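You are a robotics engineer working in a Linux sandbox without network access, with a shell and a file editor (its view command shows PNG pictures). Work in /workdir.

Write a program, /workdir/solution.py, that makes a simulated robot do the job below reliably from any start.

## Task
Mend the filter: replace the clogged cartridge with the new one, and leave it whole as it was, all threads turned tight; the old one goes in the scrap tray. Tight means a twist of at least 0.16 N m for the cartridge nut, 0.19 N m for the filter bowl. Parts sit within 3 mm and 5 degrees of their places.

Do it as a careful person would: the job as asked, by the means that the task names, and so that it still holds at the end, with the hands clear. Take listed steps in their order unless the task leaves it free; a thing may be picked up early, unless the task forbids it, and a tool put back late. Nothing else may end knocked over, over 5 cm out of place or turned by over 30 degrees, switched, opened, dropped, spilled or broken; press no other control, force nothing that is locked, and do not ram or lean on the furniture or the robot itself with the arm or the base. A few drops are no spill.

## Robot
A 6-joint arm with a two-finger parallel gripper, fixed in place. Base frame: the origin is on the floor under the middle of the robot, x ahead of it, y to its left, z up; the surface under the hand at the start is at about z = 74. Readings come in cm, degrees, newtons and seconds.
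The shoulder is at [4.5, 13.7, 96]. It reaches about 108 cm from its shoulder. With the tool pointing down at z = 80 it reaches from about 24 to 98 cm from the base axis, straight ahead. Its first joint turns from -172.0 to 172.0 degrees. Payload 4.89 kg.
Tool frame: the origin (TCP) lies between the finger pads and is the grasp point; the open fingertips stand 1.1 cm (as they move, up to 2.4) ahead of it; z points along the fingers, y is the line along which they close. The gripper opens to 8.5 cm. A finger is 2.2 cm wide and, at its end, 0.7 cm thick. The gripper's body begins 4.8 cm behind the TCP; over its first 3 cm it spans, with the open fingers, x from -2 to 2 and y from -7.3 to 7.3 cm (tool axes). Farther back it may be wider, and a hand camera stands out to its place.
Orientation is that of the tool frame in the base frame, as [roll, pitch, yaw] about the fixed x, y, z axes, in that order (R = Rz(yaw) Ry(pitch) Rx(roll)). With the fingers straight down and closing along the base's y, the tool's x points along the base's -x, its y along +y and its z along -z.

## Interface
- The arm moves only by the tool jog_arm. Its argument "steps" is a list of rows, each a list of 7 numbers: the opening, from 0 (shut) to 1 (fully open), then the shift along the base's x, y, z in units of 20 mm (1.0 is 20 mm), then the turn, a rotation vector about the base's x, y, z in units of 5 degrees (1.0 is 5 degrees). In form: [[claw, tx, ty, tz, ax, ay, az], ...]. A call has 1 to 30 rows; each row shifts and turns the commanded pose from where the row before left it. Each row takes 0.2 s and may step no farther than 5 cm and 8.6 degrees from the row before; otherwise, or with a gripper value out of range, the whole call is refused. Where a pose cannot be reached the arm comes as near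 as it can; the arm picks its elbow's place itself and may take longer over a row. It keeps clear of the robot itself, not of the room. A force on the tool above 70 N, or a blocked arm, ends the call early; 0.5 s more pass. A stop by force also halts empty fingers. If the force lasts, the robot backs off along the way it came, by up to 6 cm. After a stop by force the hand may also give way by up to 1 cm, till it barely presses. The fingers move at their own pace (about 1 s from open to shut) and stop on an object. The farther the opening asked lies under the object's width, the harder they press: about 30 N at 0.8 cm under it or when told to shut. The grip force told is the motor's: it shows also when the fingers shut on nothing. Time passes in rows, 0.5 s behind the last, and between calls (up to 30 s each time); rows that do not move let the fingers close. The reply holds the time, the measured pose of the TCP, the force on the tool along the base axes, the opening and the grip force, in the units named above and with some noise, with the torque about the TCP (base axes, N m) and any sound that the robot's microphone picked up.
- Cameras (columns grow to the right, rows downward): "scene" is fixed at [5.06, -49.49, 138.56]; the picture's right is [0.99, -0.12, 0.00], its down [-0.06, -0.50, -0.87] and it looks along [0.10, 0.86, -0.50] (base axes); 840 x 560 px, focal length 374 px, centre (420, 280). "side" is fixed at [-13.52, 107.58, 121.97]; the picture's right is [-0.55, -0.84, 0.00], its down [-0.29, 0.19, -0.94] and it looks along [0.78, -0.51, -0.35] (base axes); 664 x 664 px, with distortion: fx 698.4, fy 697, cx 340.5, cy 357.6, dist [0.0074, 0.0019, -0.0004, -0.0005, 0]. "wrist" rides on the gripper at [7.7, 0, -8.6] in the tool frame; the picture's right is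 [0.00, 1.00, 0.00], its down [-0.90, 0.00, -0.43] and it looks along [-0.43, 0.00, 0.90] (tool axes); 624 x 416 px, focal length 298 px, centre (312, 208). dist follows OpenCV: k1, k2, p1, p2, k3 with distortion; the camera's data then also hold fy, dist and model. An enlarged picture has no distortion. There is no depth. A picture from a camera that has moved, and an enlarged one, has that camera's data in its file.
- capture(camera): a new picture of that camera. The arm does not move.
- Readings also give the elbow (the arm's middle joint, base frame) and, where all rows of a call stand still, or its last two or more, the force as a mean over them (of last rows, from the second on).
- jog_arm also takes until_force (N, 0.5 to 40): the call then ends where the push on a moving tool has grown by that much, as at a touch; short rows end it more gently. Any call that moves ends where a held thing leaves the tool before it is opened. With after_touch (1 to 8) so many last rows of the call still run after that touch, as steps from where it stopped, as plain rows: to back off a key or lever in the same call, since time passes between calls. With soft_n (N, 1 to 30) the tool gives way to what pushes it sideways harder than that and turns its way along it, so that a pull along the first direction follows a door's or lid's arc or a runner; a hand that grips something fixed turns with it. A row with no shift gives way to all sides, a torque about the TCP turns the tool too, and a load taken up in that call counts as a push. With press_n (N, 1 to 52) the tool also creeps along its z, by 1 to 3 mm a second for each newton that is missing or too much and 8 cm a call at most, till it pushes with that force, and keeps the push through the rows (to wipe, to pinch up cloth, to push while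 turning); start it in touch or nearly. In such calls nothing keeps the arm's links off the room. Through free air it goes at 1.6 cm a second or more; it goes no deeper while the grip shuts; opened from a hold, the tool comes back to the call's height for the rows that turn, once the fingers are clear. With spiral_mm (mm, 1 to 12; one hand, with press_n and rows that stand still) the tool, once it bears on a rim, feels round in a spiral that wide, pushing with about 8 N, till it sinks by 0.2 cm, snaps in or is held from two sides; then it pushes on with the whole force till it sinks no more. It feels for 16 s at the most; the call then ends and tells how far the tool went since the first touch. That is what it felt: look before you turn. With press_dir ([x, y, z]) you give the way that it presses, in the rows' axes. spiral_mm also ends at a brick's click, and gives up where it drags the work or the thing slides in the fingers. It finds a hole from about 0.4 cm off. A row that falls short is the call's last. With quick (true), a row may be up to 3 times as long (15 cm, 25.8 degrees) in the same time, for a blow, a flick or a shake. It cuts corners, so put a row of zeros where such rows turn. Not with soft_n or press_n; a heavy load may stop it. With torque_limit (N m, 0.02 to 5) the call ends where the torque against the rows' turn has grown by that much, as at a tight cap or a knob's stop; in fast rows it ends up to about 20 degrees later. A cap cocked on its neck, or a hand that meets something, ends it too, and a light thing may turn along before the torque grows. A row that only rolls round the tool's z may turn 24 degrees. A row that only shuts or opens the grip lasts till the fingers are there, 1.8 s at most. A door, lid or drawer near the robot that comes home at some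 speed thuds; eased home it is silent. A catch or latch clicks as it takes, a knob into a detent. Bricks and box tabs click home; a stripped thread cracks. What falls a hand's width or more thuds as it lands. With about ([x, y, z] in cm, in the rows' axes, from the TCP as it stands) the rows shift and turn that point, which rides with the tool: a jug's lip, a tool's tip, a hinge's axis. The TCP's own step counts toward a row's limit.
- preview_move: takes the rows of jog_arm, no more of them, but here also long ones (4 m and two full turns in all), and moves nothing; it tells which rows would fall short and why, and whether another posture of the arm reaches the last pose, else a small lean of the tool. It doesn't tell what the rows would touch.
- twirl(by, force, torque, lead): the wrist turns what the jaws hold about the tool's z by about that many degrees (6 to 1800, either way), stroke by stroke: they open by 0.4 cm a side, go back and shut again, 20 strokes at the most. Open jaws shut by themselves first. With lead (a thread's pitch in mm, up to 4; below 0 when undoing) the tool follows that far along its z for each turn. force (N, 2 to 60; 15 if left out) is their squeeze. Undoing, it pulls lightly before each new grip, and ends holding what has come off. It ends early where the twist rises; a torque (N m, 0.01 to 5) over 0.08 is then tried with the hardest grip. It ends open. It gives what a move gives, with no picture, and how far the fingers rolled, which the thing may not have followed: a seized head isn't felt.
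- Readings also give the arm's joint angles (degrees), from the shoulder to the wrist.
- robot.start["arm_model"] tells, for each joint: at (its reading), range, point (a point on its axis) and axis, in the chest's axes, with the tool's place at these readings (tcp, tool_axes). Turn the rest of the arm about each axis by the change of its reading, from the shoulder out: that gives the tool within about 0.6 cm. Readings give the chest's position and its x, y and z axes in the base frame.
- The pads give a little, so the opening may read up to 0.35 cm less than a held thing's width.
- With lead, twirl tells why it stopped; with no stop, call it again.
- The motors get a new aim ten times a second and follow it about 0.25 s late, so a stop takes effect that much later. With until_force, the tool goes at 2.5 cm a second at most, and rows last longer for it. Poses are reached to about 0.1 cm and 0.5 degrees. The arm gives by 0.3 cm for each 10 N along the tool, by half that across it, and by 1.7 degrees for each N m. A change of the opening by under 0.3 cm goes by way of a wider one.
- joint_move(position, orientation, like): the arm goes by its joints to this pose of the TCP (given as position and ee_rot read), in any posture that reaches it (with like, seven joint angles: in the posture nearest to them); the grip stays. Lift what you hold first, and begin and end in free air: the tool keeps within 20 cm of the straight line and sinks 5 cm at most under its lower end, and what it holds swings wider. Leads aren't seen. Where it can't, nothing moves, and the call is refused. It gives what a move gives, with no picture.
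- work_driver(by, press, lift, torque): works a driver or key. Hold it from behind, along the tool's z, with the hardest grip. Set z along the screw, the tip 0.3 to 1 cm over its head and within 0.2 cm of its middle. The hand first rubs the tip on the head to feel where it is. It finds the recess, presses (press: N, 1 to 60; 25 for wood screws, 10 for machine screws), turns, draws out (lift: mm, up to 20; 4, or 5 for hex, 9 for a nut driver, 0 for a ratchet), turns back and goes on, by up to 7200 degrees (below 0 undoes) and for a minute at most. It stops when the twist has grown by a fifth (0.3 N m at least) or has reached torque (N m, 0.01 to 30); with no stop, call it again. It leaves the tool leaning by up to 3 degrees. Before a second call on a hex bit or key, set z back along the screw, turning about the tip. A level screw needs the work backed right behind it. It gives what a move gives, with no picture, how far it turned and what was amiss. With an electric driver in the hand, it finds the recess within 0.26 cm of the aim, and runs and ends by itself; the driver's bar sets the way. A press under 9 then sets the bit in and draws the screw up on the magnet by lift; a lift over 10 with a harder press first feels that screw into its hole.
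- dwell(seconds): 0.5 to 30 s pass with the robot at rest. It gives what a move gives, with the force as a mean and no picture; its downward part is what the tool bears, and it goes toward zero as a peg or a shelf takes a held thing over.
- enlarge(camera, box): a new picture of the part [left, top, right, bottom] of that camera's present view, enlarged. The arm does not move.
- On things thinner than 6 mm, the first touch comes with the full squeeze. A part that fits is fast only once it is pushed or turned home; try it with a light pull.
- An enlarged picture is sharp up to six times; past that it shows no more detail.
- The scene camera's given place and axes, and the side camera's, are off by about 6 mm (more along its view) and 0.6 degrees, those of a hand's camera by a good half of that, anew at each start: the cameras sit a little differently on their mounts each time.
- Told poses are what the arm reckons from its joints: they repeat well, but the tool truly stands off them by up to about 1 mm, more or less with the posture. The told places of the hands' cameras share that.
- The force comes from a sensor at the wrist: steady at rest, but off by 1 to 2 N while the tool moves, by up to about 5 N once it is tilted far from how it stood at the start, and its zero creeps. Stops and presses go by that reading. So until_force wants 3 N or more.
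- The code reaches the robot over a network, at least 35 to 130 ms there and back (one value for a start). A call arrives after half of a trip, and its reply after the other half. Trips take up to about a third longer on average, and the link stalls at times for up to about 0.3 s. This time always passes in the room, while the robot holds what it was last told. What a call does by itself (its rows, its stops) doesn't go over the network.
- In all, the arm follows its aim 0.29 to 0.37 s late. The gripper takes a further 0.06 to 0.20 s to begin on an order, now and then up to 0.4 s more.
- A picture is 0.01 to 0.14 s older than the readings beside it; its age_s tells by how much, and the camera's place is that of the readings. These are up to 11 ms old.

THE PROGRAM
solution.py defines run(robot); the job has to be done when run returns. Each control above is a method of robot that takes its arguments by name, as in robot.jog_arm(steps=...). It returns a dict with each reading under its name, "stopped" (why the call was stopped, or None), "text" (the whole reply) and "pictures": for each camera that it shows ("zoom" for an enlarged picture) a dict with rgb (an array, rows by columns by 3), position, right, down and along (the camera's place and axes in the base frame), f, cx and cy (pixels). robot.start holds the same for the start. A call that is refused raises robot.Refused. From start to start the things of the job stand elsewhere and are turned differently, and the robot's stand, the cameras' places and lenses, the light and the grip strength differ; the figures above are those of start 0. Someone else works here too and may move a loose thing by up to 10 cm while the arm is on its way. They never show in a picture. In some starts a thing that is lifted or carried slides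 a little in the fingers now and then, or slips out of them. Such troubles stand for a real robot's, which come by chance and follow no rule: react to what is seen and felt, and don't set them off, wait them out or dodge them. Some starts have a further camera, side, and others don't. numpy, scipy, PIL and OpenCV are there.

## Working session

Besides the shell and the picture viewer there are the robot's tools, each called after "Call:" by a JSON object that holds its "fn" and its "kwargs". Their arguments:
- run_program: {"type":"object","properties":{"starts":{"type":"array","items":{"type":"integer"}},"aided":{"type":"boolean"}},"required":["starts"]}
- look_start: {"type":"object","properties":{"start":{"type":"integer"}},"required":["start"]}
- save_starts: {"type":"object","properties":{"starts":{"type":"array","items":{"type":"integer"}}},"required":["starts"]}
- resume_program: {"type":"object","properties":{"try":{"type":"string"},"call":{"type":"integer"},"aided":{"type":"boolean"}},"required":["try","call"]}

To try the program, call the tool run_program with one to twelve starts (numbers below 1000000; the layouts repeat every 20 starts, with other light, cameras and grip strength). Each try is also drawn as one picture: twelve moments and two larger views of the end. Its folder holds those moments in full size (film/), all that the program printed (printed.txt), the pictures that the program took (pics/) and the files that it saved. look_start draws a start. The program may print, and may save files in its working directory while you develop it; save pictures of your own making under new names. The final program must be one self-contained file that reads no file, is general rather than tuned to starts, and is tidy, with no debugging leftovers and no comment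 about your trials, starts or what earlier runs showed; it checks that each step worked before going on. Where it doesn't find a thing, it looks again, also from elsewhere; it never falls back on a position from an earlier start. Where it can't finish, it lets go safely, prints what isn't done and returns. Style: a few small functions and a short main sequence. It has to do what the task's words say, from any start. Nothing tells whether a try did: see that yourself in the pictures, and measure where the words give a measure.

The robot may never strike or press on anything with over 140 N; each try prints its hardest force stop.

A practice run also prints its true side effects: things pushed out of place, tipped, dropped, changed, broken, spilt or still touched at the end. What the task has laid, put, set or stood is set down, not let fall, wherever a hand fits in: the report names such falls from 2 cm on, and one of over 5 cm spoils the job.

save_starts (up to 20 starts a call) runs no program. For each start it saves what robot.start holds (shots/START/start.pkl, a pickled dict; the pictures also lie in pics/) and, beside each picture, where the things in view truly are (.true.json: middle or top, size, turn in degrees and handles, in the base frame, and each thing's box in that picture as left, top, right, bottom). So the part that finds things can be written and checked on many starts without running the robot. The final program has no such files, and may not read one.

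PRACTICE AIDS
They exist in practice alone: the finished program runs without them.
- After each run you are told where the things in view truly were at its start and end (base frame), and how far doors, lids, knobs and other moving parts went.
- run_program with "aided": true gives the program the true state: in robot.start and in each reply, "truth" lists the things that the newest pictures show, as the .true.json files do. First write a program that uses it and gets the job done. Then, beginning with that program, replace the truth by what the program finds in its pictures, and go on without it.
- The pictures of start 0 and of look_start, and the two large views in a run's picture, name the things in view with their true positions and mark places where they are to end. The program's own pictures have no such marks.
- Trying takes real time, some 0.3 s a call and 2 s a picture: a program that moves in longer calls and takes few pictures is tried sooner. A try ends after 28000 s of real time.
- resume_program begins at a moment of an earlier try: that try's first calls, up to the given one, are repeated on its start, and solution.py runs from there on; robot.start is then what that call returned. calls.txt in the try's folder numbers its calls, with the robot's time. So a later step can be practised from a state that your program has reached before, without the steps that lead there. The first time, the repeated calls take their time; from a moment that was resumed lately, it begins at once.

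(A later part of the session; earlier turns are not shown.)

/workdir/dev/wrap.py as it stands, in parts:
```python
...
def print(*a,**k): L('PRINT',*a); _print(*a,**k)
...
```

Call:
{"fn": "resume_program", "kwargs": {"try": "058_start390", "call": 267, "aided": true}}

```text
start 390: the program ran to its end; ended at 565 s after 1 calls; force stops 0; side effects: vf nut is still touched; picture: runs/065_start390/film.png
truly, at the start (base frame, cm): new cartridge middle [48.7, 31.0, 76.7], turned 91.0 degrees; cartridge nut middle [55.9, 41.7, 83.8], turned -45.0 degrees; filter bowl middle [55.9, 41.7, 81.8], turned -45.0 degrees; clogged cartridge middle [55.9, 41.7, 80.1], turned -45.0 degrees; scrap top [45.3, 62.2, 74.4], turned -42.0 degrees
truly, at the end (base frame, cm): new cartridge middle [55.9, 41.8, 80.1], turned 40.0 degrees; cartridge nut middle [55.9, 41.8, 88.5], turned 162.0 degrees; filter bowl middle [39.6, 39.8, 78.4], turned 16.0 degrees; clogged cartridge middle [45.4, 62.5, 77.1], turned -19.0 degrees; scrap top [45.3, 62.2, 74.4], turned -42.0 degrees; scrap tray middle [45.3, 62.2, 75.7], turned -42.0 degrees; leaflet middle [64.2, 74.1, 87.3], turned -39.0 degrees
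{'time_s': 565.0, 'position': [55.89, 41.82, 90.17], 'ee_rot': [179.9, 0.0, -3.1], 'force': [0.6, -0.5, -0.4], 'torque': [0.09, 0.1, 0.0], 'gripper_width': 2.41, 'stopped': None}
[('new cartridge', [55.9, 41.8, 80.1], 0), ('cartridge nut', [55.9, 41.8, 88.5], 0), ('filter bowl', [39.6, 39.8, 78.4], 0), ('clogged cartridge', [45.4, 62.5, 77.1], 0), ('scrap', None, None), ('scrap tray', [45.3, 62.2, 75.7], 0), ('leaflet', [64.2, 74.1, 87.3], 0)]
```

Call:
{"fn": "resume_program", "kwargs": {"try": "058_start390", "call": 269, "aided": true}}

```text
start 390: the program ran to its end; ended at 571 s after 1 calls; force stops 0; side effects: vf nut is still touched; picture: runs/066_start390/film.png
truly, at the start (base frame, cm): new cartridge middle [48.7, 31.0, 76.7], turned 91.0 degrees; cartridge nut middle [55.9, 41.7, 83.8], turned -45.0 degrees; filter bowl middle [55.9, 41.7, 81.8], turned -45.0 degrees; clogged cartridge middle [55.9, 41.7, 80.1], turned -45.0 degrees; scrap top [45.3, 62.2, 74.4], turned -42.0 degrees
truly, at the end (base frame, cm): new cartridge middle [55.9, 41.8, 80.1], turned 40.0 degrees; cartridge nut middle [55.9, 41.7, 84.4], turned 162.0 degrees; filter bowl middle [39.6, 39.8, 78.4], turned 16.0 degrees; clogged cartridge middle [45.4, 62.5, 77.1], turned -19.0 degrees; scrap top [45.3, 62.2, 74.4], turned -42.0 degrees; scrap tray middle [45.3, 62.2, 75.7], turned -42.0 degrees; leaflet middle [64.2, 74.1, 87.3], turned -39.0 degrees
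{'time_s': 570.4, 'position': [55.85, 41.71, 86.06], 'ee_rot': [179.9, 0.0, -2.7], 'force': [0.4, 0.0, 0.3], 'torque': [0.05, 0.13, 0.01], 'gripper_width': 2.41, 'stopped': "stopped in row 19: the force on the tool changed by as much as was asked; the commanded pose now lies on the row's line, as far along as the tool got"}
[('new cartridge', [55.9, 41.8, 80.1], 0), ('cartridge nut', [55.9, 41.7, 84.4], 0), ('filter bowl', [39.6, 39.8, 78.4], 0), ('clogged cartridge', [45.4, 62.5, 77.1], 0), ('scrap', None, None), ('scrap tray', [45.3, 62.2, 75.7], 0), ('leaflet', [64.2, 74.1, 87.3], 0)]
```

```bash
cd /workdir && wc -l dev/final.py && sed -n 1,420p dev/final.py
```

```text
809 dev/final.py
"""Mend the vacuum filter: bowl and nut off, cartridge swapped, nut and bowl on again.

Things are found with the wrist camera and then centred by feel.
Units are cm, degrees, N and N m, in the base frame; heights count from the bench.
"""
from collections import namedtuple

import cv2
import numpy as np
from scipy.spatial import cKDTree
from scipy.spatial.transform import Rotation

BENCH = 74.0         # z of the work surface
CLEAR = 13.5         # higher than the filter and its parts
OVERVIEW = 32.0      # higher than the instruction board
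REACH = 96.5         # how far out the hand gets with its fingers down
OPEN = 8.5           # widest opening of the gripper
FINGERTIP = 2.38     # how far the nearly shut fingers reach beyond the TCP
WRIST = 160          # how far the wrist is turned either way from its middle
BLOCK = (6.9, 7.9)   # outline of the filter's blue block, as the bowl lets it be seen
TRAY = (12.3, 16.0)  # outline of the red scrap tray, which its flanks widen by 1 cm
FAINT = 0.25         # fit of a sighting that is worth a closer look
SURE = 0.6           # fit of a sighting that is beyond doubt
UP = np.array([0.0, 0.0, 1.0])
ROUND = np.arange(0, 360, 15)
VIEWPOINTS = [(0, 0, 0), (0, 0, 90), (0, 0, -90), (0, -15, 0), (20, 0, 0), (0, 15, 0), (-14, 0, 0),
              (20, -20, 90), (20, 20, -90)]  # back, swing about the base, turn of the wrist

# body: the length that has the full width; grip: the TCP above the foot; seat: the mounted foot.
Part = namedtuple('Part', 'name pale width height body grip seat pitch turns twist', defaults=(0, 0, 0))
BOWL = Part('filter bowl', True, 5.45, 8.8, 8.4, 6.3, 3.4, pitch=0.2, turns=3, twist=0.35)
NUT = Part('cartridge nut', False, 2.45, 1.8, 1.4, 2.55, 8.9, pitch=0.1, turns=6, twist=0.3)
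OLD = Part('clogged cartridge', False, 3.4, 5.5, 5.5, 4.7, 3.4)
NEW = Part('new cartridge', True, 3.4, 5.5, 5.5, 4.7, 3.4)
BOWL_BACK = BOWL._replace(width=5.1, grip=5.6)  # what the lying bowl offers above the tray's wall

Sighting = namedtuple('Sighting', 'fit xy axis', defaults=(0, None, None))


class Site:
    """What is known of the things on the bench."""

    def __init__(self, axis, tray):
        self.axis, self.tray = axis, tray  # xy of the filter's axis; last sighting of the tray
        self.places = dict.fromkeys([BOWL, NUT, OLD], axis)  # where each part was last
        self.blanks = []  # where a sighting proved wrong
        self.tries = []   # xy and yaw of the grips tried


class Mishap(Exception):
    """A step went wrong in a way that another attempt can mend."""


class Slip(Mishap):
    """The held part left the fingers."""


class Stuck(Exception):
    """The job cannot go on."""


def heading(degrees):
    return np.stack([np.cos(np.radians(degrees)), np.sin(np.radians(degrees))], -1)


def bearing(vector):
    return np.degrees(np.arctan2(vector[1], vector[0]))


def wrap(degrees):
    return (degrees + 180) % 360 - 180


def distance(a, b):
    return np.linalg.norm(np.subtract(a, b), axis=-1)


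def ramp(values, none, full):
    return np.clip((values - none) / (full - none), 0, 1)


def attitude(yaw, tilt):
    """Fingers down, the camera looking along yaw, the fingers swung that way by tilt."""
    return Rotation.from_euler('yz', [180 - tilt, yaw], degrees=True)


def rim(part, axis):
    """Points round the end of the part that the axis points to, from its centre."""
    across = np.linalg.svd([axis])[2][1:]
    return heading(ROUND) @ across * part.width / 2 + axis * part.body / 2


def room(spots, things):
    """The free distance from each spot to the nearest of the things, given as (xy, radius)."""
    return np.min([distance(spots, xy) - radius for xy, radius in things], axis=0)


def outside(tray, spots):
    """How far each spot lies outside the tray's wall; below 0 within it."""
    sides = heading(bearing(tray.axis) + np.array([90, 0]))
    return (abs((spots - tray.xy) @ sides.T) - np.subtract(TRAY, 1) / 2).max(-1)


# ---------------------------------------------------------------- seeing

def below_bench(shade):
    """How far each pixel falls short of the bare bench around it, whose shade follows glare."""
    local = np.median(shade[shade > 0.12])
    for _ in range(6):
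        bare = abs(shade - local) < 0.06
        weight = bare + 1e-3
        local = cv2.blur(np.where(bare, shade, local) * weight, (91, 91)) / cv2.blur(weight, (91, 91))
    return local - shade


class View:
    """A picture with its camera, and maps of its colours relative to the bench."""

    def __init__(self, picture, camera_error=0.0, opening=OPEN):
        self.eye = np.add(picture['position'], camera_error)
        self.axes = np.array([picture[name] for name in ('right', 'down', 'along')])
        self.focal, self.centre = picture['f'], np.array([picture['cx'], picture['cy']])
        smooth = cv2.GaussianBlur(picture['rgb'].astype(np.float32), (0, 0), 0.8)
        red, green, blue = np.log(smooth + 4).transpose(2, 0, 1)
        self.cool = below_bench(red - blue)  # 0 for the bench, in shadow too; 0.5 for grey
        bare = abs(self.cool) < 0.08
        self.light = green - np.median(green[bare])
        self.dim = ramp(self.light, -0.5, -0.8)
        self.red = ramp(red - green, 0.5, 0.9)
        self.blue = ramp(self.cool, 0.65, 0.95) * ramp(self.light, -2.2, -1.8)
        grey, black = ramp(self.cool, 0.08, 0.16), ramp(self.light, -1.3, -1.6)
        hue = red - green - 0.3 * (green - blue)  # alike for the bench in glare and out of it
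        ruddy = ramp(hue - np.median(hue[bare]), 0.06, 0.1)
        drab = ramp(below_bench((red + 3 * green) / 4 - blue), 0.02, 0.06)
        brown = np.maximum(ruddy, drab) * ramp(self.light, -0.25, -0.45)
        self.solid = np.max([grey, black, brown], axis=0) * (1 - self.red)
        right, down = (np.indices(red.shape)[::-1] - self.centre[:, None, None]) / self.focal
        self.fingers = (down > 0.09) & (abs(right) > opening / 26) | (down > 0.64)

    def pixels(self, points):
        local = (points - self.eye) @ self.axes.T
        return self.centre + self.focal * local[..., :2] / local[..., 2:]

    def points(self, pixels, height):
        """Where the rays through these pixels are at that height."""
        rays = np.c_[(pixels - self.centre) / self.focal, np.ones(len(pixels))] @ self.axes
        return self.eye + rays * (BENCH + height - self.eye[2]) / rays[:, 2:]

    def sample(self, shade, pixels, *layers):
        """A map's values at these pixels; NaN behind the fingers and outside the picture."""
        inside = np.clip(pixels, 0, np.array(shade.shape[1::-1]) - 1)
        at = tuple(np.moveaxis(inside.round().astype(int), -1, 0)[::-1])
        return np.where(self.fingers[at] | (inside != pixels).any(-1), np.nan, shade[at + layers])

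    def find_box(self, shade, size):
        """The patch of that shade and size with the most bare bench around it; its axis is lengthwise."""
        mask = cv2.morphologyEx(np.uint8(shade > 0.5), cv2.MORPH_CLOSE, np.ones((3, 3)))
        best = Sighting()
        for outline in cv2.findContours(mask, cv2.RETR_EXTERNAL, cv2.CHAIN_APPROX_NONE)[0]:
            xy, sides, turn = cv2.minAreaRect(np.float32(self.points(outline[:, 0], 1.8)[:, :2]))
            if np.allclose(sorted(sides), size, atol=2):
                ring = np.c_[xy + (size[1] / 2 + 4) * heading(ROUND), np.full(len(ROUND), BENCH)]
                fit = 1 - np.nan_to_num(self.sample(self.solid, self.pixels(ring)), nan=0.4).mean()
                if fit > best.fit:
                    best = Sighting(fit, np.array(xy), heading(turn + 90 * np.argmax(sides)))
        return best

    def hidden_in_tray(self, xy):
        """How many square cm of the red tray at xy are hidden by something in it."""
        grid = np.mgrid[-11:11:0.25, -11:11:0.25, :1].T[0] + [*xy, BENCH + 1.8]
        red = np.uint8(self.sample(self.red, self.pixels(grid)) > 0.5)
        if not red.any():
            return 0
        inside = cv2.fillConvexPoly(np.zeros_like(red), cv2.convexHull(cv2.findNonZero(red)), 1)
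        return cv2.morphologyEx(inside - red, cv2.MORPH_OPEN, np.ones((7, 7))).sum() * 0.25 ** 2

    def edges(self, grain):
        """For each direction of ROUND, how near each pixel lies to an edge that faces that way."""
        def slopes(shade):
            down, right = np.gradient(cv2.GaussianBlur(shade, (0, 0), grain / 2))
            return (right + 1j * down) * grain * 1000

        light, cool = slopes(self.light), slopes(2 * self.cool)
        slope = np.where(abs(light) > abs(cool), light, cool)
        crests = cv2.Canny(np.int16(slope.real), np.int16(slope.imag), 35, 70, L2gradient=True) > 0
        facing = [crests & (abs(np.cos(np.angle(slope) - way)) > 0.92) for way in np.radians(ROUND)]
        gaps = [cv2.distanceTransform(np.uint8(~edge), cv2.DIST_L2, 3) for edge in facing]
        return ramp(np.dstack(gaps), 2.5 * grain, 0.7 * grain)

    def tone(self, part):
        """Where the picture has a colour that the part can have."""
        pale = ramp(self.light, -0.7, -0.4) * (part is not OLD or self.cool > 0.25)
        return self.solid * (1 - self.blue) * (pale if part.pale else 1 - pale)

    def match(self, part, centres, axis, edges, tone):
        """For each centre, the fit (0 to 1): edges on the outline, the part within, bench without."""
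        spokes, middles = heading(ROUND), self.pixels(centres)[:, None]
        rims = self.pixels(centres[:, None] + np.vstack([rim(part, axis), rim(part, -axis)]))
        bounds = ((rims - middles) @ spokes.T).max(1)[:, None] / np.maximum(spokes @ spokes.T, 1e-6)

        def share(shade, scale, *layers):
            values = self.sample(shade, middles + spokes * bounds.min(2)[..., None] * scale, *layers)
            return np.nansum(values, 1) / np.maximum(np.isfinite(values).sum(1), 0.8 * len(spokes))

        if part.pale:  # its flank may be in deep shade
            within = share(np.maximum(self.solid, self.dim), 0.75) * ramp(share(tone, 0.65), 0.1, 0.3)
        else:
            within = share(self.solid, 0.75) * ramp(share(tone, 0.45), 0.2, 0.9)
        without = 0.2 + 0.8 * share(1 - self.solid - self.red * (part is not OLD), 1.25)
        return share(edges, 1, bounds.argmin(2)) * within * without

    def find_part(self, part, others, near, spread):
        """The part, standing or lying, within spread of `near` and where none of the others is."""
        grain = max(1, part.width * self.focal / (self.eye[2] - BENCH - part.height / 2) / 28)
        edges, tone, step = self.edges(grain), self.tone(part), round(1.5 * grain)
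        pixels = np.argwhere(cv2.blur(tone, (6 * step, 6 * step))[::step, ::step] > 0.12)[:, ::-1] * step
        places = self.points(pixels, part.width / 2)[:, :2]
        pixels = pixels[(distance(places, near) < spread) & (room(places, others) > part.width / 2)]
        best = Sighting()
        for axis in [UP, *(np.r_[way, 0] for way in heading(ROUND[ROUND < 180]))]:
            centres = self.points(pixels, (part.height if axis[2] else part.width) / 2)
            fits = self.match(part, centres, axis, edges, tone) * (1 if axis[2] else 0.9)
            if fits.max(initial=0) > best.fit:
                peak = (fits > 0.92 * fits.max()) & (distance(centres, centres[fits.argmax()]) < 1)
                centre = centres[peak].mean(0)
                best = Sighting(fits.max(), centre[:2], self.foot_to_top(part, centre, axis))
        return best

    def foot_to_top(self, part, centre, axis):
        """Point the axis of a lying part: the bowl's away from its black ring, others outward."""
        ends = self.pixels(centre + 0.9 * np.array([rim(part, axis), rim(part, -axis)]))
        ahead, behind = self.sample(self.light, ends)
        sign = np.nansum(ahead - behind) if part is BOWL else axis @ centre
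        return axis if axis[2] or sign > 0 else -axis

    def find_spot(self, near, wanted):
        """The place nearest to `near` that has the wanted room of bare bench around it."""
        taken = cv2.morphologyEx(np.uint8(self.solid + self.red > 0.5), cv2.MORPH_OPEN, np.ones((4, 4)))
        taken = np.pad((taken | self.fingers)[1:-1, 1:-1], 1, constant_values=1)
        spots = self.points(np.argwhere(taken[::5, ::5] == 0)[:, ::-1] * 5, 0)[:, :2]
        free = cKDTree(self.points(np.argwhere(taken)[::3, ::-1], 0)[:, :2]).query(spots)[0]
        best = np.argmax(np.minimum(free, wanted) - 0.1 * distance(spots, near))
        return Sighting(free[best] / wanted, spots[best])


# ---------------------------------------------------------------- moving

class Hand:
    """The gripper: its commanded pose, its last readings and the part that it holds."""

    def __init__(self, robot):
        self.robot, self.now = robot, robot.start
        self.opening, self.held = OPEN, None
        self.upset = set()  # names of the parts that may no longer be upright
        self.bench = BENCH  # as the arm reckons it
        self.camera_error, self.attempt = np.zeros(3), 0
        self.resync()

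    @property
    def position(self):
        return np.array(self.now['position'], float)

    @property
    def height(self):
        return self.position[2] - self.bench

    @property
    def middle(self):
        """The yaw from which the wrist can turn equally far either way."""
        return self.now['joint angles'][0]

    def resync(self):
        """Take the measured pose for the commanded one."""
        self.aim = self.position
        self.rotation = Rotation.from_euler('xyz', self.now['ee_rot'], degrees=True)
        _, across, fingers = self.rotation.as_matrix().T
        rough = self.middle - self.now['joint angles'][-1]
        self.yaw = rough + wrap(bearing(across) - 90 - rough)
        self.tilt = np.degrees(np.arcsin(fingers[:2] @ heading(self.yaw)))

    def jog(self, shift=(0, 0, 0), turns=((0, 0, 0),), **options):
        """One row for each turn, all with the same shift; tells why it stopped, if it did."""
        rows = [np.r_[self.opening / OPEN, np.divide(shift, 2), np.divide(turn, 5)] for turn in turns]
        self.now = self.robot.jog_arm(steps=np.array(rows).tolist(), **options)
        stopped = self.now['stopped']
        if stopped and 'left the tool' in stopped:
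            self.now = self.robot.dwell(seconds=3)
        if self.held and self.now['gripper_width'] < self.held.width - 1:
            self.upset.add(self.held.name)
            self.open()
            self.resync()
            raise Slip('it slipped out of the fingers')
        return stopped

    def move(self, to=None, yaw=None, tilt=0, pace=2.5, turn=8, **options):
        """Go straight, by pace and turn a row at most; False if something stopped the hand."""
        to = self.aim if to is None else np.array(to, float)
        yaw = self.yaw if yaw is None else yaw
        shift = to - self.aim
        swing = np.hypot(yaw - self.yaw, tilt - self.tilt)
        count = int(np.ceil(max(1, np.linalg.norm(shift) / pace, swing / turn)))
        angles = np.linspace([self.yaw, self.tilt], [yaw, tilt], count + 1)[1:]
        poses = [self.rotation] + [attitude(*pair) for pair in angles]
        turns = [(b * a.inv()).as_rotvec(degrees=True) for a, b in zip(poses, poses[1:])]
        for first in range(0, count, 30):
            stopped = self.jog(shift / count, turns[first:first + 30], **options)
            if stopped and swing < 3 and "row's line" in self.now['text']:
                self.aim = self.aim + shift * ((self.position - self.aim) @ shift) / (shift @ shift)
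                self.rotation = poses[-1]
                return False
            if stopped or 'out of reach' in self.now['text']:
                self.resync()
                return not stopped
        self.aim, self.yaw, self.tilt, self.rotation = to, yaw, tilt, poses[-1]
        return True

    def rise(self, by, **options):
        return self.move(self.aim + by * UP, **options)

    def lower(self, height, pace=0.5, **options):
        """Sink to that height; False if the hand touched something first."""
        return self.rise(height - self.height, pace=pace, until_force=5, **options)

    def travel(self, xy, yaw, height=0, **options):
        """Rise clear of what is on the bench and cross to xy, there no lower than height."""
        clear = CLEAR + (self.held.grip if self.held else FINGERTIP)
        risen = self.height > clear - 0.3 or self.rise(clear - self.height, pace=1.5)
        self.aim = self.position
        if not (risen and self.move([*xy, self.bench + max(clear, height)], yaw, **options)):
            raise Mishap('the hand was stopped on its way')

    def overlook(self, xy, back=0, swing=0, turn=0, height=OVERVIEW):
        """Go high above xy, or to a viewpoint beside it, as near as the arm reaches."""
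        radius, way = np.clip(np.linalg.norm(xy) - back, 40, 118 - height), bearing(xy) + swing
        self.travel(radius * heading(way), way + turn, height)

    def settle(self):
        """Take up what the hand stands beside its aim."""
        for _ in range(4):
            miss = self.aim - self.position
            if np.linalg.norm(miss[:2]) > 0.06 and np.linalg.norm(miss) < 1:
                self.jog(miss * 0.8)

    def open(self, width=OPEN):
        self.opening, self.held = min(width, OPEN), None
        self.jog()

    def take(self, part, excess=0.3):
        """Shut the fingers, and check that their opening is the part's width, or up to excess more."""
        self.open(0)
        if not -0.3 < self.now['gripper_width'] - part.width < excess:
            self.open(part.width + 2.4)
            raise Mishap('the fingers did not close on it')
        self.held = part

    def look(self):
        if not self.held and self.opening < OPEN:
            self.open()
        picture = self.robot.capture(camera='wrist')['pictures']['wrist']
        return View(picture, self.rotation.apply(self.camera_error), self.now['gripper_width'])


# ---------------------------------------------------------------- finding

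def search(hand, name, near, finder):
    """Look round `near`, from one side after another, till the finder has a good sighting."""
    best = Sighting()
    for viewpoint in np.roll(VIEWPOINTS, -hand.attempt, axis=0):
        hand.overlook(near, *viewpoint)
        best = max(best, finder(hand.look()), key=lambda seen: seen.fit)
        if best.fit > SURE:
            break
    if best.fit < FAINT:
        raise Mishap(f'cannot see the {name}')
    return best


def find_block(hand, xy, turn, height):
    hand.overlook(xy, turn=turn, height=height)
    view = hand.look()
    return view.find_box(view.blue, BLOCK)


def find_filter(hand):
    """Sweep the bench for the blue block, beginning where the scene camera shows the red tray."""
    scene = View(hand.robot.start['pictures']['scene'])
    red = np.argwhere(scene.red > 0.9)[:, ::-1]
    first = bearing(np.median(scene.points(red, 2), axis=0) if len(red) > 50 else hand.aim)
    hand.rise(max(0, OVERVIEW - hand.height))
    for swing in (-10, -40, 20, -70, 50):
        for radius in (80, 62):
            block = find_block(hand, radius * heading(first + swing), 0, OVERVIEW + 5)
            if block.fit < 0.5:
                continue
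            sides = [find_block(hand, block.xy, turn, OVERVIEW - 3) for turn in (90, -90)]
            if all(seen.fit > 0.5 and distance(seen.xy, block.xy) < 3 for seen in sides):
                return (sides[0].xy + sides[1].xy) / 2
    raise Stuck('cannot see the filter')


def feel_axis(hand, xy):
    """Grip the mounted bowl crosswise by turns: each grip draws the hand onto the filter's axis."""
    hand.travel(xy, bearing(xy))
    if not hand.lower(BOWL.seat + BOWL.grip):
        raise Stuck('the fingers do not pass the bowl')
    for turn in (0, -90, 0, -90):
        hand.move(yaw=bearing(xy) + turn, turn=23)
        hand.move([*xy, hand.aim[2]])
        hand.take(BOWL)
        across = heading(hand.yaw + 90)
        xy = xy + across * ((hand.position[:2] - xy) @ across)
        hand.open(BOWL.width + 1.6)
    return xy


def top_error(hand, top):
    """Touch the part under the hand, either side of its middle: how far is its top above that height?"""
    hand.rise(top + FINGERTIP + 2.5 - hand.height)
    hand.open(1.9)
    hand.lower(top + FINGERTIP - 0.8, pace=0.15)
```

```bash
cd /workdir && sed -n 420,830p dev/final.py
```

```text
    hand.lower(top + FINGERTIP - 0.8, pace=0.15)
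    felt = hand.height - FINGERTIP
    hand.rise(1.5)
    return felt - top


def feel_height(hand, axis):
    """Touch the top of the mounted bowl, and learn from it how far the arm's z is off."""
    hand.move([*axis, hand.aim[2]])
    error = top_error(hand, BOWL.seat + BOWL.height)
    if abs(error) > 0.7:
        raise Stuck('cannot feel the top of the bowl')
    hand.bench += error


def find_tray(hand, near):
    return search(hand, 'scrap tray', near, lambda view: view.find_box(view.red, TRAY))


def tray_filling(hand, xy):
    """The area that the contents of the tray at xy hide, seen from above it."""
    hand.overlook(xy)
    return hand.look().hidden_in_tray(xy)


def free_spot(hand, site, wanted):
    """A bare place on the bench, on this side of the filter."""
    before = site.axis - 18 * heading(bearing(site.axis))
    return search(hand, 'bare bench', before, lambda view: view.find_spot(site.axis, wanted)).xy


def others(site, part):
    """The filter and the other parts, each as (xy, radius)."""
    return [(site.axis, 3.5)] + [(xy, p.width / 2) for p, xy in site.places.items() if p != part]


def locate(hand, site, part):
    """Find the part round its last place, later farther off; every other attempt passes over the blanks."""
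    near, spread = site.places.get(part, site.axis), 40 if hand.attempt < 2 else 70
    things = others(site, part) + [(xy, 1) for xy in site.blanks if hand.attempt % 2]
    seen = search(hand, part.name, near, lambda view: view.find_part(part, things, near, spread))
    if seen.fit > SURE:
        site.places[part] = seen.xy
    return seen


def see_below(hand, site, part, xy, least_fit=FAINT):
    """Look at the part, which should be at xy, under the hand."""
    seen = hand.look().find_part(part, others(site, part), xy, 6)
    if seen.fit < least_fit or distance(seen.xy, hand.aim[:2]) > 2.5:
        site.blanks.append(xy)
        raise Mishap('it is not where it was seen')
    site.places[part] = seen.xy
    return seen


def clearance(site, part, xy, yaw, sweep):
    """The least gap from the hand over xy, as it turns from yaw by sweep, to the things around."""
    line = np.linspace(-1, 1, 9)[:, None, None] * heading(yaw + 90 + np.linspace(0, sweep, 7))
    fingers = outside(site.tray, xy + (part.width / 2 + 2.5) * line) * np.sign(outside(site.tray, xy))
    body = room(xy + 5.5 * line, others(site, part))
    return min(fingers.min() - 1.5, body.min() - 2)


def roomy_yaw(site, part, xy, turns, sweep):
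    """Of these turns, one with room for the hand and its camera, and unlike those tried there before."""
    tried = np.array([yaw for place, yaw in site.tries if distance(place, xy) < 1.5])

    def worth(turn):
        yaw = bearing(xy) + turn
        camera = distance(xy - 8 * heading(yaw + np.linspace(0, sweep, 7)), site.axis).min()
        return (min(clearance(site, part, xy, yaw, sweep), 2) + ramp(camera, 2, 7)
                - ramp(abs(wrap(yaw - tried)), 30, 0).sum() - abs(turn + sweep / 2) / 2000)

    return bearing(xy) + max(turns, key=worth)


# ---------------------------------------------------------------- threads

def grip_mounted(hand, site, part, turns_up, turn):
    """Take a new grip on a part that is so many turns up its thread, with the wrist at turn."""
    hand.open(part.width + 1.6)
    hand.move([*site.axis, hand.aim[2]])
    hand.move(yaw=hand.middle + turn, turn=23)
    if not hand.lower(part.seat + part.grip + part.pitch * np.clip(turns_up, 0, part.turns)):
        raise Mishap('the fingers did not pass it')
    hand.take(part)


def stroke(hand, part, end, pace, limit):
    """Turn the wrist to end, following the thread; False if the twist reached the limit."""
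    yaw = hand.middle + end
    hand.rise(part.pitch * (yaw - hand.yaw) / 720)
    return hand.move(yaw=yaw, turn=pace, torque_limit=limit)


def comes_free(hand):
    """Pull lightly on the held part."""
    before = hand.height
    hand.rise(0.5)
    if hand.height > before + 0.25 and abs(hand.now['force'][2]) < 6:
        return True
    hand.rise(-0.5)
    return False


def take_off(hand, site, part):
    """Grip the part on the filter and turn it till it is free."""
    hand.travel(site.axis, bearing(site.axis))
    hand.settle()
    if not part.turns:
        return grip_mounted(hand, site, part, 0, 0)
    for strokes in range(part.turns + 3):
        grip_mounted(hand, site, part, strokes * WRIST / 180, -WRIST)
        stroke(hand, part, WRIST, 20, limit=1.0)
        if comes_free(hand):
            return
    raise Stuck(f'the thread of the {part.name} does not let go')


def run_down(hand, site, part):
    """Turn a part whose thread has caught till it meets its seat."""
    for strokes in range(1, part.turns + 3):
        grip_mounted(hand, site, part, part.turns - strokes * WRIST / 180, WRIST)
        if not stroke(hand, part, -WRIST, 12, limit=0.1):
            return


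def tighten(hand, site, part):
    for _ in range(3):
        grip_mounted(hand, site, part, 0, 100)
        hand.now = hand.robot.twirl(by=150, force=30, torque=part.twist, lead=part.pitch * 10)
        tight = 'rose to the torque' in hand.now['text']
        hand.resync()
        hand.open(part.width + 1.6)
        if tight:
            return
    raise Stuck(f'the {part.name} does not come tight')


# ---------------------------------------------------------------- fetching

def grip_as_is(hand, part, seen, yaw, excess=0.3):
    """Grip a part as it has come to rest, standing or lying."""
    hand.travel(seen.xy, bearing(seen.xy))
    hand.move(yaw=hand.middle + np.clip(wrap(yaw - hand.middle), -175, 175), turn=23)
    hand.open(part.width + 2)
    lying = max(FINGERTIP + 0.17, min(part.width, part.height) / 2 + 0.6)
    hand.lower(part.grip if seen.axis[2] else lying)
    hand.take(part, excess)


def grip_any_way(hand, site, part, seen):
    """Grip the part in the way that has most room; a lying one across or end to end."""
    step = 5 if seen.axis[2] else 90 if part.height < OPEN else 180
    turns = wrap(bearing(seen.axis) - bearing(seen.xy) + np.arange(0, 360, step))
    yaw = roomy_yaw(site, part, seen.xy, turns, sweep=0)
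    site.tries.append((seen.xy, yaw))
    if abs(heading(yaw + 90) @ seen.axis[:2]) > 0.5:  # end to end, where it may sit askew
        grip_as_is(hand, part._replace(width=part.height, height=part.width), seen, yaw, excess=0.8)
    elif part is BOWL and not seen.axis[2] and clearance(site, part, seen.xy, yaw, 0) < -1:
        grip_as_is(hand, BOWL_BACK, seen._replace(axis=UP), yaw)
    else:
        grip_as_is(hand, part, seen, yaw, excess=0.045 * part.width)  # no tray wall with it


def tip(hand, site, part, seen):
    """Take a fallen part to a free spot and swing it a quarter turn, its far end upward."""
    spot = free_spot(hand, site, wanted=14)
    grip_as_is(hand, part, seen, bearing(seen.xy if seen.axis[2] else seen.axis))
    height = hand.height
    length = part.width if seen.axis[2] else part.height
    ahead = max(1, 2.6 - length / 2)  # so that the part lands before the fingers do
    hand.travel(spot, bearing(spot))
    site.places[part] = spot
    hand.lower(height)
    hand.open(part.width + 0.5)
    hand.move([*spot + ahead * heading(hand.yaw), hand.bench + height + 0.5], tilt=-50, turn=5)
    hand.lower(height, tilt=-50)
    hand.take(part)
    hand.rise(part.height / 2 + 2, tilt=-50)
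    hand.move(tilt=40, turn=5)
    hand.lower(FINGERTIP, pace=0.12, tilt=40)
    hand.open()
    hand.rise(10, tilt=40)


def bring_out(hand, site, part, seen):
    """Take a part round which the hand has no room to turn, and bring it to a free spot."""
    spot = free_spot(hand, site, wanted=10)
    grip_any_way(hand, site, part, seen)
    set_down(hand, site, part, spot)


def bring_near(hand, site, part, seen):
    """Reach for a far part with the fingers swung outward, and bring it to a free spot."""
    spot = free_spot(hand, site, wanted=14)
    hand.travel((REACH - 5) * heading(bearing(seen.xy)), bearing(seen.xy))
    hand.move([*seen.xy, hand.aim[2]], tilt=35, until_force=8)
    seen = see_below(hand, site, part, seen.xy, least_fit=FAINT / 2)
    height = part.grip if seen.axis[2] else FINGERTIP
    hand.move([*seen.xy, hand.aim[2]], tilt=35, until_force=8)
    hand.lower(height, tilt=35)
    hand.take(part._replace(width=min(part.width, part.height)), excess=3)  # across or end to end
    hand.rise(CLEAR, pace=1.5, tilt=35)
    hand.move([*spot, hand.aim[2]], bearing(spot), tilt=35)
    site.places[part] = spot
    if hand.lower(height + 1, tilt=35):
        hand.lower(FINGERTIP, pace=0.12, tilt=35)
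    hand.open()
    hand.rise(10, tilt=35)


def grip_crosswise(hand, site, part):
    """Grip the standing part, then again a quarter turn on, so that it is in the hand's middle."""
    hand.open(part.width + 2.4)
    if not hand.lower(part.grip):
        raise Mishap('the fingers did not pass it')
    hand.take(part, excess=0.2)
    hand.open(part.width + 2)
    place, yaw = hand.aim, hand.yaw
    if not hand.move(yaw=yaw - 90, turn=5, torque_limit=0.3):
        hand.move(place, yaw, turn=5)
        hand.take(part)
        set_down(hand, site, part, free_spot(hand, site, wanted=10))
        raise Mishap('the hand had no room to turn')
    hand.take(part)


def check_upright(hand, site, part):
    """Feel the top of the held, standing part, to tell whether it is on its head; grip it again."""
    hand.open(part.width + 2)
    if abs(top_error(hand, part.height)) > 0.2:
        tip(hand, site, part, Sighting(1, hand.aim[:2], UP))
        raise Mishap('it stood on its head')
    hand.upset.remove(part.name)
    hand.move(yaw=hand.yaw + 90)
    grip_crosswise(hand, site, part)


def pick_up(hand, site, part):
    """Find the part on the bench, see it again from nearer, and grip it; upright, unless it is scrap."""
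    seen = locate(hand, site, part)
    if seen.fit > 0.5 - 0.03 * hand.attempt and np.linalg.norm(seen.xy) > REACH:
        bring_near(hand, site, part, seen)
        raise Mishap('it was out of reach')
    yaw = roomy_yaw(site, part, seen.xy, range(90 - WRIST, WRIST, 10), sweep=-90)
    hand.travel(seen.xy, yaw, until_force=8)
    seen = see_below(hand, site, part, seen.xy)
    if part is OLD:
        return grip_any_way(hand, site, part, seen)
    if clearance(site, part, seen.xy, yaw, sweep=-90) < 0:
        bring_out(hand, site, part, seen)
        raise Mishap('it was hemmed in')
    site.tries.append((seen.xy, yaw))
    if not seen.axis[2]:
        hand.upset.add(part.name)
        tip(hand, site, part, seen)
        raise Mishap('it lay on its side')
    hand.lower(part.height + 3)
    hand.move([*see_below(hand, site, part, seen.xy).xy, hand.aim[2]])
    grip_crosswise(hand, site, part)
    if part.name in hand.upset:
        check_upright(hand, site, part)


def fetch(hand, site, part):
    """Get the part into the hand: from the filter if it may be there, else from the bench."""
    if hand.held:
        return
    if part in site.places and distance(site.places[part], site.axis) < 2:
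        try:
            return take_off(hand, site, part)
        except Mishap as mishap:
            print(f'{part.name}, on the filter: {mishap}')
    pick_up(hand, site, part)


# ---------------------------------------------------------------- placing

def set_down(hand, site, part, xy, floor=0.0):
    """Carry the held part to xy, lower it till it stands and let go."""
    hand.travel(xy, bearing(xy))
    if hand.lower(floor + part.grip + 2):
        hand.lower(floor + FINGERTIP - 1, pace=0.12)
    site.places[part] = xy
    hand.open(hand.held.width + 2.4)
    hand.travel(xy, hand.yaw)


def put_on(hand, site, part):
    """Lower the held part onto the filter and start its thread; False if it does not go on."""
    height = part.seat + part.grip + part.pitch * part.turns
    hand.travel(site.axis, bearing(site.axis) + WRIST - 20)
    hand.settle()
    hand.lower(height - 1.5, pace=0.25)
    if hand.height > height + 0.15:
        hand.jog(turns=np.zeros((3, 3)), press_n=6, spiral_mm=5)
        hand.resync()
    if hand.height > height + 2:
        return False
    if part.turns:
        stroke(hand, part, -WRIST, 12, limit=0.1)
    return not (part.turns and comes_free(hand))


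# ---------------------------------------------------------------- the job

def park(hand, site, part):
    """Stand the part on the bench, and learn from its picture how far the camera is off."""
    spot = free_spot(hand, site, wanted=10)
    fetch(hand, site, part)
    set_down(hand, site, part, spot)
    seen = hand.look().find_part(part, others(site, part), spot, 6)
    if seen.fit > 0.4 and seen.axis[2] and distance(seen.xy, spot) < 1.5:
        hand.camera_error += hand.rotation.inv().apply([*spot - seen.xy, 0])


def scrap(hand, site, part):
    """Stand the part in the tray, unless it has slipped into it, and see that it is there."""
    end_face = np.pi * part.width ** 2 / 4
    site.tray = find_tray(hand, site.tray.xy)
    if part.name in hand.upset and not hand.held and tray_filling(hand, site.tray.xy) > 0.7 * end_face:
        return
    fetch(hand, site, part)
    hand.travel(site.tray.xy, bearing(site.tray.xy))
    view = hand.look()
    seen = view.find_box(view.red, TRAY)
    middle = seen.xy if seen.fit > 0.3 else find_tray(hand, site.tray.xy).xy
    set_down(hand, site, part, middle, floor=0.4)
    site.tray = find_tray(hand, middle)
    if distance(site.tray.xy, middle) > 3 or tray_filling(hand, middle) < 0.3 * end_face:
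        raise Mishap('it is not in the tray')


def mount(hand, site, part):
    """Put the part on the filter, check that it is down on its seat, and tighten it."""
    fetch(hand, site, part)
    if not put_on(hand, site, part):
        hand.upset.add(part.name)
        set_down(hand, site, part, site.places[part])
        raise Mishap('it did not go on')
    site.places[part] = site.axis
    if part.turns:
        run_down(hand, site, part)
    hand.open(part.width + 1.6)
    if abs(top_error(hand, part.seat + part.height)) > 0.2:
        raise Mishap('it is not down on its seat')
    if part.turns:
        tighten(hand, site, part)


def persist(hand, site, step, part):
    """Do the step, anew after each mishap."""
    for attempt in range(14):
        hand.attempt = attempt
        try:
            return step(hand, site, part)
        except Mishap as mishap:
            print(f'{part.name}: {mishap}')
            if isinstance(mishap, Slip):
                site.places[part] = hand.aim[:2] if distance(hand.aim[:2], site.axis) > 10 else site.axis
    raise Stuck(f'too many mishaps with the {part.name}')


def withdraw(hand):
    """Put down what the hand may still hold, and take the hand away."""
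    try:
        if hand.held:
            hand.lower(0, pace=0.25)
            hand.open(hand.held.width + 2.4)
        hand.overlook(hand.aim[:2], back=15)
    except (Mishap, hand.robot.Refused) as trouble:
        print(f'Withdrawing: {trouble}')


def run(robot):
    hand = Hand(robot)
    steps = [(locate, NEW), (park, BOWL), (park, NUT), (scrap, OLD),
             (mount, NEW), (mount, NUT), (mount, BOWL)]
    try:
        axis = feel_axis(hand, find_filter(hand))
        feel_height(hand, axis)
        site = Site(axis, find_tray(hand, axis))
        while steps:
            persist(hand, site, *steps[0])
            steps.pop(0)
    except (Stuck, Mishap, robot.Refused) as trouble:
        print(f'Stopped: {trouble}. Not done:', ', '.join(f'{s.__name__} the {p.name}' for s, p in steps))
    withdraw(hand)
```

```bash
cd /workdir && ls runs | tail -20 && cat solution.py | head -30 && ls runs/058_start390 && sed -n 225,236p runs/058_start390/calls.txt | cut -c1-400 && sed -n 266,276p runs/058_start390/calls.txt | cut -c1-400; cat dev/build.sh
```

```text
058_start388
058_start389
058_start390
058_start391
058_start392
058_start393
058_start394
058_start395
058_start396
058_start397
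058_start398
059_start390
059_start398
060_start390
061_start390
062_start398
063_start390
064_start390
065_start390
066_start390
import cv2
def run(robot):
    s=robot.start
    print({k:s.get(k) for k in ('time_s','position','ee_rot','force','torque','gripper_width','stopped')})
    r=robot.capture(camera='wrist'); cv2.imwrite('now.png',r['pictures']['wrist']['rgb'][...,::-1])
    print([(t['name'],t.get('centre'),t.get('tilt')) for t in r.get('truth',[])])
calls.txt
film
film.png
pics
printed.txt
solution.py
225 451.6 s jog_arm
226 454.3 s jog_arm
227 460.3 s jog_arm
228 461.2 s jog_arm
229 466.5 s jog_arm
230 467.4 s jog_arm
231 473.5 s jog_arm
232 474.4 s jog_arm
233 475.8 s jog_arm
234 480.6 s jog_arm
235 485.9 s jog_arm
236 491.3 s jog_arm
266 558.2 s jog_arm
267 565.0 s jog_arm
268 565.9 s jog_arm
269 570.6 s jog_arm
270 571.6 s jog_arm
271 577.5 s jog_arm
272 578.5 s jog_arm
273 579.8 s jog_arm
274 584.3 s jog_arm
275 589.9 s jog_arm
276 595.0 s jog_arm
#!/bin/bash
cd /workdir && cat dev/final.py dev/wrap.py "$@" > solution.py && python -c "import solution" && rm -f log.txt
```

```bash
cd /workdir && cp dev/final.py solution.py && cp dev/final.py dev/final_v10.py && cat dev/wrap.py && cat runs/058_start390/printed.txt && grep -n "did not go on" -r runs/*/printed.txt | tail -40
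```

```text
# ================= development wrapper =================
import json as _json, sys as _sys, time as _time, traceback as _tb
_LOG=open('log.txt','w',buffering=1)
def L(*a): _LOG.write(' '.join(str(x) for x in a)+'\n')
_print=print
def print(*a,**k): L('PRINT',*a); _print(*a,**k)
_SKIP=("joints allow a turn about the tool's z of",'time_s','position','ee_rot','force','torque','gripper_width','grasp_force','joint angles','elbow','chest position','chest axes','mean force')
def _stack():
    f=_sys._getframe(2); names=[]; part=''
    while f:
        n=f.f_code.co_name
        if n in('run','_run'): break
        if n not in('jog','call','<lambda>','<listcomp>','persist','rise','move'): names.append(n)
        if not part and isinstance(f.f_locals.get('part'),Part): part=f.f_locals['part'].name.replace('cartridge','c').replace(' ','')
        f=f.f_back
    return part,names
class _Spy:
    def __init__(s,r): s.r=r; s.start=r.start; s.Refused=r.Refused; s.n=0; s.T={}; s.last=r.start; s.hook=None
    def __getattr__(s,name):
        def call(**k):
            part,names=_stack()
            if s.hook: s.hook(s,name,k,part,names)
            r=getattr(s.r,name)(**k); s.n+=1
            fresh=[t['name'] for t in r.get('truth',[])]
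            for t in r.get('truth',[]): s.T[t['name']]=t
            tag=part+' '+'<'.join(names[:3])
            if name=='capture':
                p=r['pictures'][k['camera']]; base=f"v_{s.n:03d}_{names[1]}_{part}"
                cv2.imwrite(base+'.png',p['rgb'][...,::-1])
                _json.dump({'cam':{a:np.asarray(v).tolist() for a,v in p.items() if a!='rgb'},'truth':s.T,'fresh':fresh,'position':s.last['position'],'ee_rot':s.last['ee_rot'],'w':s.last['gripper_width']},open(base+'.json','w'))
                L(s.n,tag,'PIC'); return r
            s.last=r
            extra=[l[:110] for l in r['text'].split('\n') if l.split(':')[0] not in _SKIP]
            L(f"{s.n} {tag} t{r['time_s']} p{r['position']} r{r['ee_rot']} F{r.get('mean force',r['force'])} Tz{r['torque'][2]} w{r['gripper_width']} g{r['grasp_force']:.0f}",*extra)
            return r
        return call
def _trace(owner,name):
    f=getattr(owner,name) if not isinstance(owner,dict) else owner[name]
    def call(*a,**k):
        t=_time.process_time(); r=f(*a,**k)
        L('   =',name,[np.round(x,2).tolist() if x is not None else None for x in r] if isinstance(r,Sighting) else np.round(np.array(r,float),2).tolist(),f'cpu{_time.process_time()-t:.1f}'); return r
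    if isinstance(owner,dict): owner[name]=call
    else: setattr(owner,name,call)
for _n in('find_box','find_part','find_spot'): _trace(View,_n)
for _n in('find_filter','feel_axis','top_error','comes_free','tray_filling'): _trace(globals(),_n)
_run=run
HOOK=None
def run(robot):
    spy=_Spy(robot); spy.hook=HOOK
    try: _run(spy)
    except Exception: L('CRASH',_tb.format_exc()); raise
new cartridge: it is not where it was seen
cartridge nut: it did not go on
cartridge nut: it did not go on
runs/024_start208/printed.txt:1:filter bowl: it did not go on
runs/025_start219/printed.txt:4:cartridge nut: it did not go on
runs/025_start219/printed.txt:5:cartridge nut: it did not go on
runs/025_start219/printed.txt:6:cartridge nut: it did not go on
runs/025_start219/printed.txt:7:cartridge nut: it did not go on
runs/025_start219/printed.txt:8:cartridge nut: it did not go on
runs/025_start219/printed.txt:9:cartridge nut: it did not go on
runs/025_start219/printed.txt:10:cartridge nut: it did not go on
runs/025_start219/printed.txt:11:cartridge nut: it did not go on
runs/025_start219/printed.txt:12:cartridge nut: it did not go on
runs/025_start219/printed.txt:13:cartridge nut: it did not go on
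runs/026_start205/printed.txt:5:cartridge nut: it did not go on
runs/026_start226/printed.txt:1:cartridge nut: it did not go on
runs/028_start244/printed.txt:6:cartridge nut: it did not go on
runs/030_start258/printed.txt:4:filter bowl: it did not go on
runs/031_start318/printed.txt:1:filter bowl: it did not go on
runs/033_start266/printed.txt:7:cartridge nut: it did not go on
runs/033_start267/printed.txt:8:filter bowl: it did not go on
runs/037_start280/printed.txt:4:filter bowl: it did not go on
runs/058_start390/printed.txt:2:cartridge nut: it did not go on
runs/058_start390/printed.txt:3:cartridge nut: it did not go on
```

```bash
cd /workdir && cat > solution.py <<'E'
import cv2
def run(robot):
    s=robot.start
    print({k:s.get(k) for k in ('time_s','position','ee_rot','force','torque','gripper_width','stopped')}, s.get('text','')[-400:])
    r=robot.capture(camera='wrist'); cv2.imwrite('now.png',r['pictures']['wrist']['rgb'][...,::-1])
    print([(t['name'],t.get('centre'),t.get('tilt')) for t in r.get('truth',[])])
E
```

```text
(no output)
```

Call:
{"fn": "resume_program", "kwargs": {"try": "058_start390", "call": 271, "aided": true}}

```text
start 390: the program ran to its end; ended at 579 s after 1 calls; force stops 0; side effects: vf nut is still touched; picture: runs/067_start390/film.png
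truly, at the start (base frame, cm): new cartridge middle [48.7, 31.0, 76.7], turned 91.0 degrees; cartridge nut middle [55.9, 41.7, 83.8], turned -45.0 degrees; filter bowl middle [55.9, 41.7, 81.8], turned -45.0 degrees; clogged cartridge middle [55.9, 41.7, 80.1], turned -45.0 degrees; scrap top [45.3, 62.2, 74.4], turned -42.0 degrees
truly, at the end (base frame, cm): new cartridge middle [55.9, 41.8, 80.1], turned 40.0 degrees; cartridge nut middle [55.9, 41.7, 84.3], turned -146.0 degrees; filter bowl middle [39.6, 39.8, 78.4], turned 16.0 degrees; clogged cartridge middle [45.4, 62.5, 77.1], turned -19.0 degrees; scrap top [45.3, 62.2, 74.4], turned -42.0 degrees; scrap tray middle [45.3, 62.2, 75.7], turned -42.0 degrees; leaflet middle [64.2, 74.1, 87.3], turned -39.0 degrees
{'time_s': 579.2, 'position': [55.86, 41.69, 85.97], 'ee_rot': [179.9, 0.2, 48.7], 'force': [0.3, -0.2, -3.3], 'torque': [0.03, 0.11, 0.04], 'gripper_width': 2.41, 'stopped': None}  579.2
position: [55.86, 41.69, 85.97]
ee_rot: [179.9, 0.2, 48.7]
force: [0.3, -0.2, -3.3]
torque: [0.03, 0.11, 0.04]
gripper_width: 2.41
grasp_force: 37.5
joint angles: [28.1, 30.5, 0.0, 94.5, 124.7, 90.2, 159.4]
elbow: [24.7, 10.8, 132.61]
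joints allow a turn about the tool's z of: [10.0, -330.0]
chest position: [-0.02, 0.01, 95.99]
chest axes: [[1.0, 0.0, 0.0], [0.0, 1.0, 0.0], [0.0, 0.0, 1.0]]
[('new cartridge', [55.9, 41.8, 80.1], 0), ('cartridge nut', [55.9, 41.7, 84.3], 0), ('filter bowl', [39.6, 39.8, 78.4], 0), ('clogged cartridge', [45.4, 62.5, 77.1], 0), ('scrap', None, None), ('scrap tray', [45.3, 62.2, 75.7], 0), ('leaflet', [64.2, 74.1, 87.3], 0)]
```

Call:
{"fn": "resume_program", "kwargs": {"try": "058_start390", "call": 272, "aided": true}}

```text
start 390: the program ran to its end; ended at 580 s after 1 calls; force stops 0; side effects: vf nut is still touched; picture: runs/068_start390/film.png
truly, at the start (base frame, cm): new cartridge middle [48.7, 31.0, 76.7], turned 91.0 degrees; cartridge nut middle [55.9, 41.7, 83.8], turned -45.0 degrees; filter bowl middle [55.9, 41.7, 81.8], turned -45.0 degrees; clogged cartridge middle [55.9, 41.7, 80.1], turned -45.0 degrees; scrap top [45.3, 62.2, 74.4], turned -42.0 degrees
truly, at the end (base frame, cm): new cartridge middle [55.9, 41.8, 80.1], turned 40.0 degrees; cartridge nut middle [55.9, 41.7, 84.3], turned -146.0 degrees; filter bowl middle [39.6, 39.8, 78.4], turned 16.0 degrees; clogged cartridge middle [45.4, 62.5, 77.1], turned -19.0 degrees; scrap top [45.3, 62.2, 74.4], turned -42.0 degrees; scrap tray middle [45.3, 62.2, 75.7], turned -42.0 degrees; leaflet middle [64.2, 74.1, 87.3], turned -39.0 degrees
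{'time_s': 580.2, 'position': [55.86, 41.69, 85.98], 'ee_rot': [179.9, 0.2, 48.7], 'force': [1.6, 0.0, -14.0], 'torque': [0.09, 0.07, 0.01], 'gripper_width': 2.41, 'stopped': None} on: [55.86, 41.69, 85.98]
ee_rot: [179.9, 0.2, 48.7]
force: [1.6, 0.0, -14.0]
torque: [0.09, 0.07, 0.01]
gripper_width: 2.41
grasp_force: 37.5
joint angles: [28.1, 30.4, 0.0, 94.5, 124.8, 90.2, 159.3]
elbow: [24.7, 10.7, 132.71]
joints allow a turn about the tool's z of: [10.0, -330.0]
chest position: [-0.0, 0.03, 95.99]
chest axes: [[1.0, 0.0, -0.0003], [0.0, 1.0, -0.0002], [0.0003, 0.0002, 1.0]]
[('new cartridge', [55.9, 41.8, 80.1], 0), ('cartridge nut', [55.9, 41.7, 84.3], 0), ('filter bowl', [39.6, 39.8, 78.4], 0), ('clogged cartridge', [45.4, 62.5, 77.1], 0), ('scrap', None, None), ('scrap tray', [45.3, 62.2, 75.7], 0), ('leaflet', [64.2, 74.1, 87.3], 0)]
```

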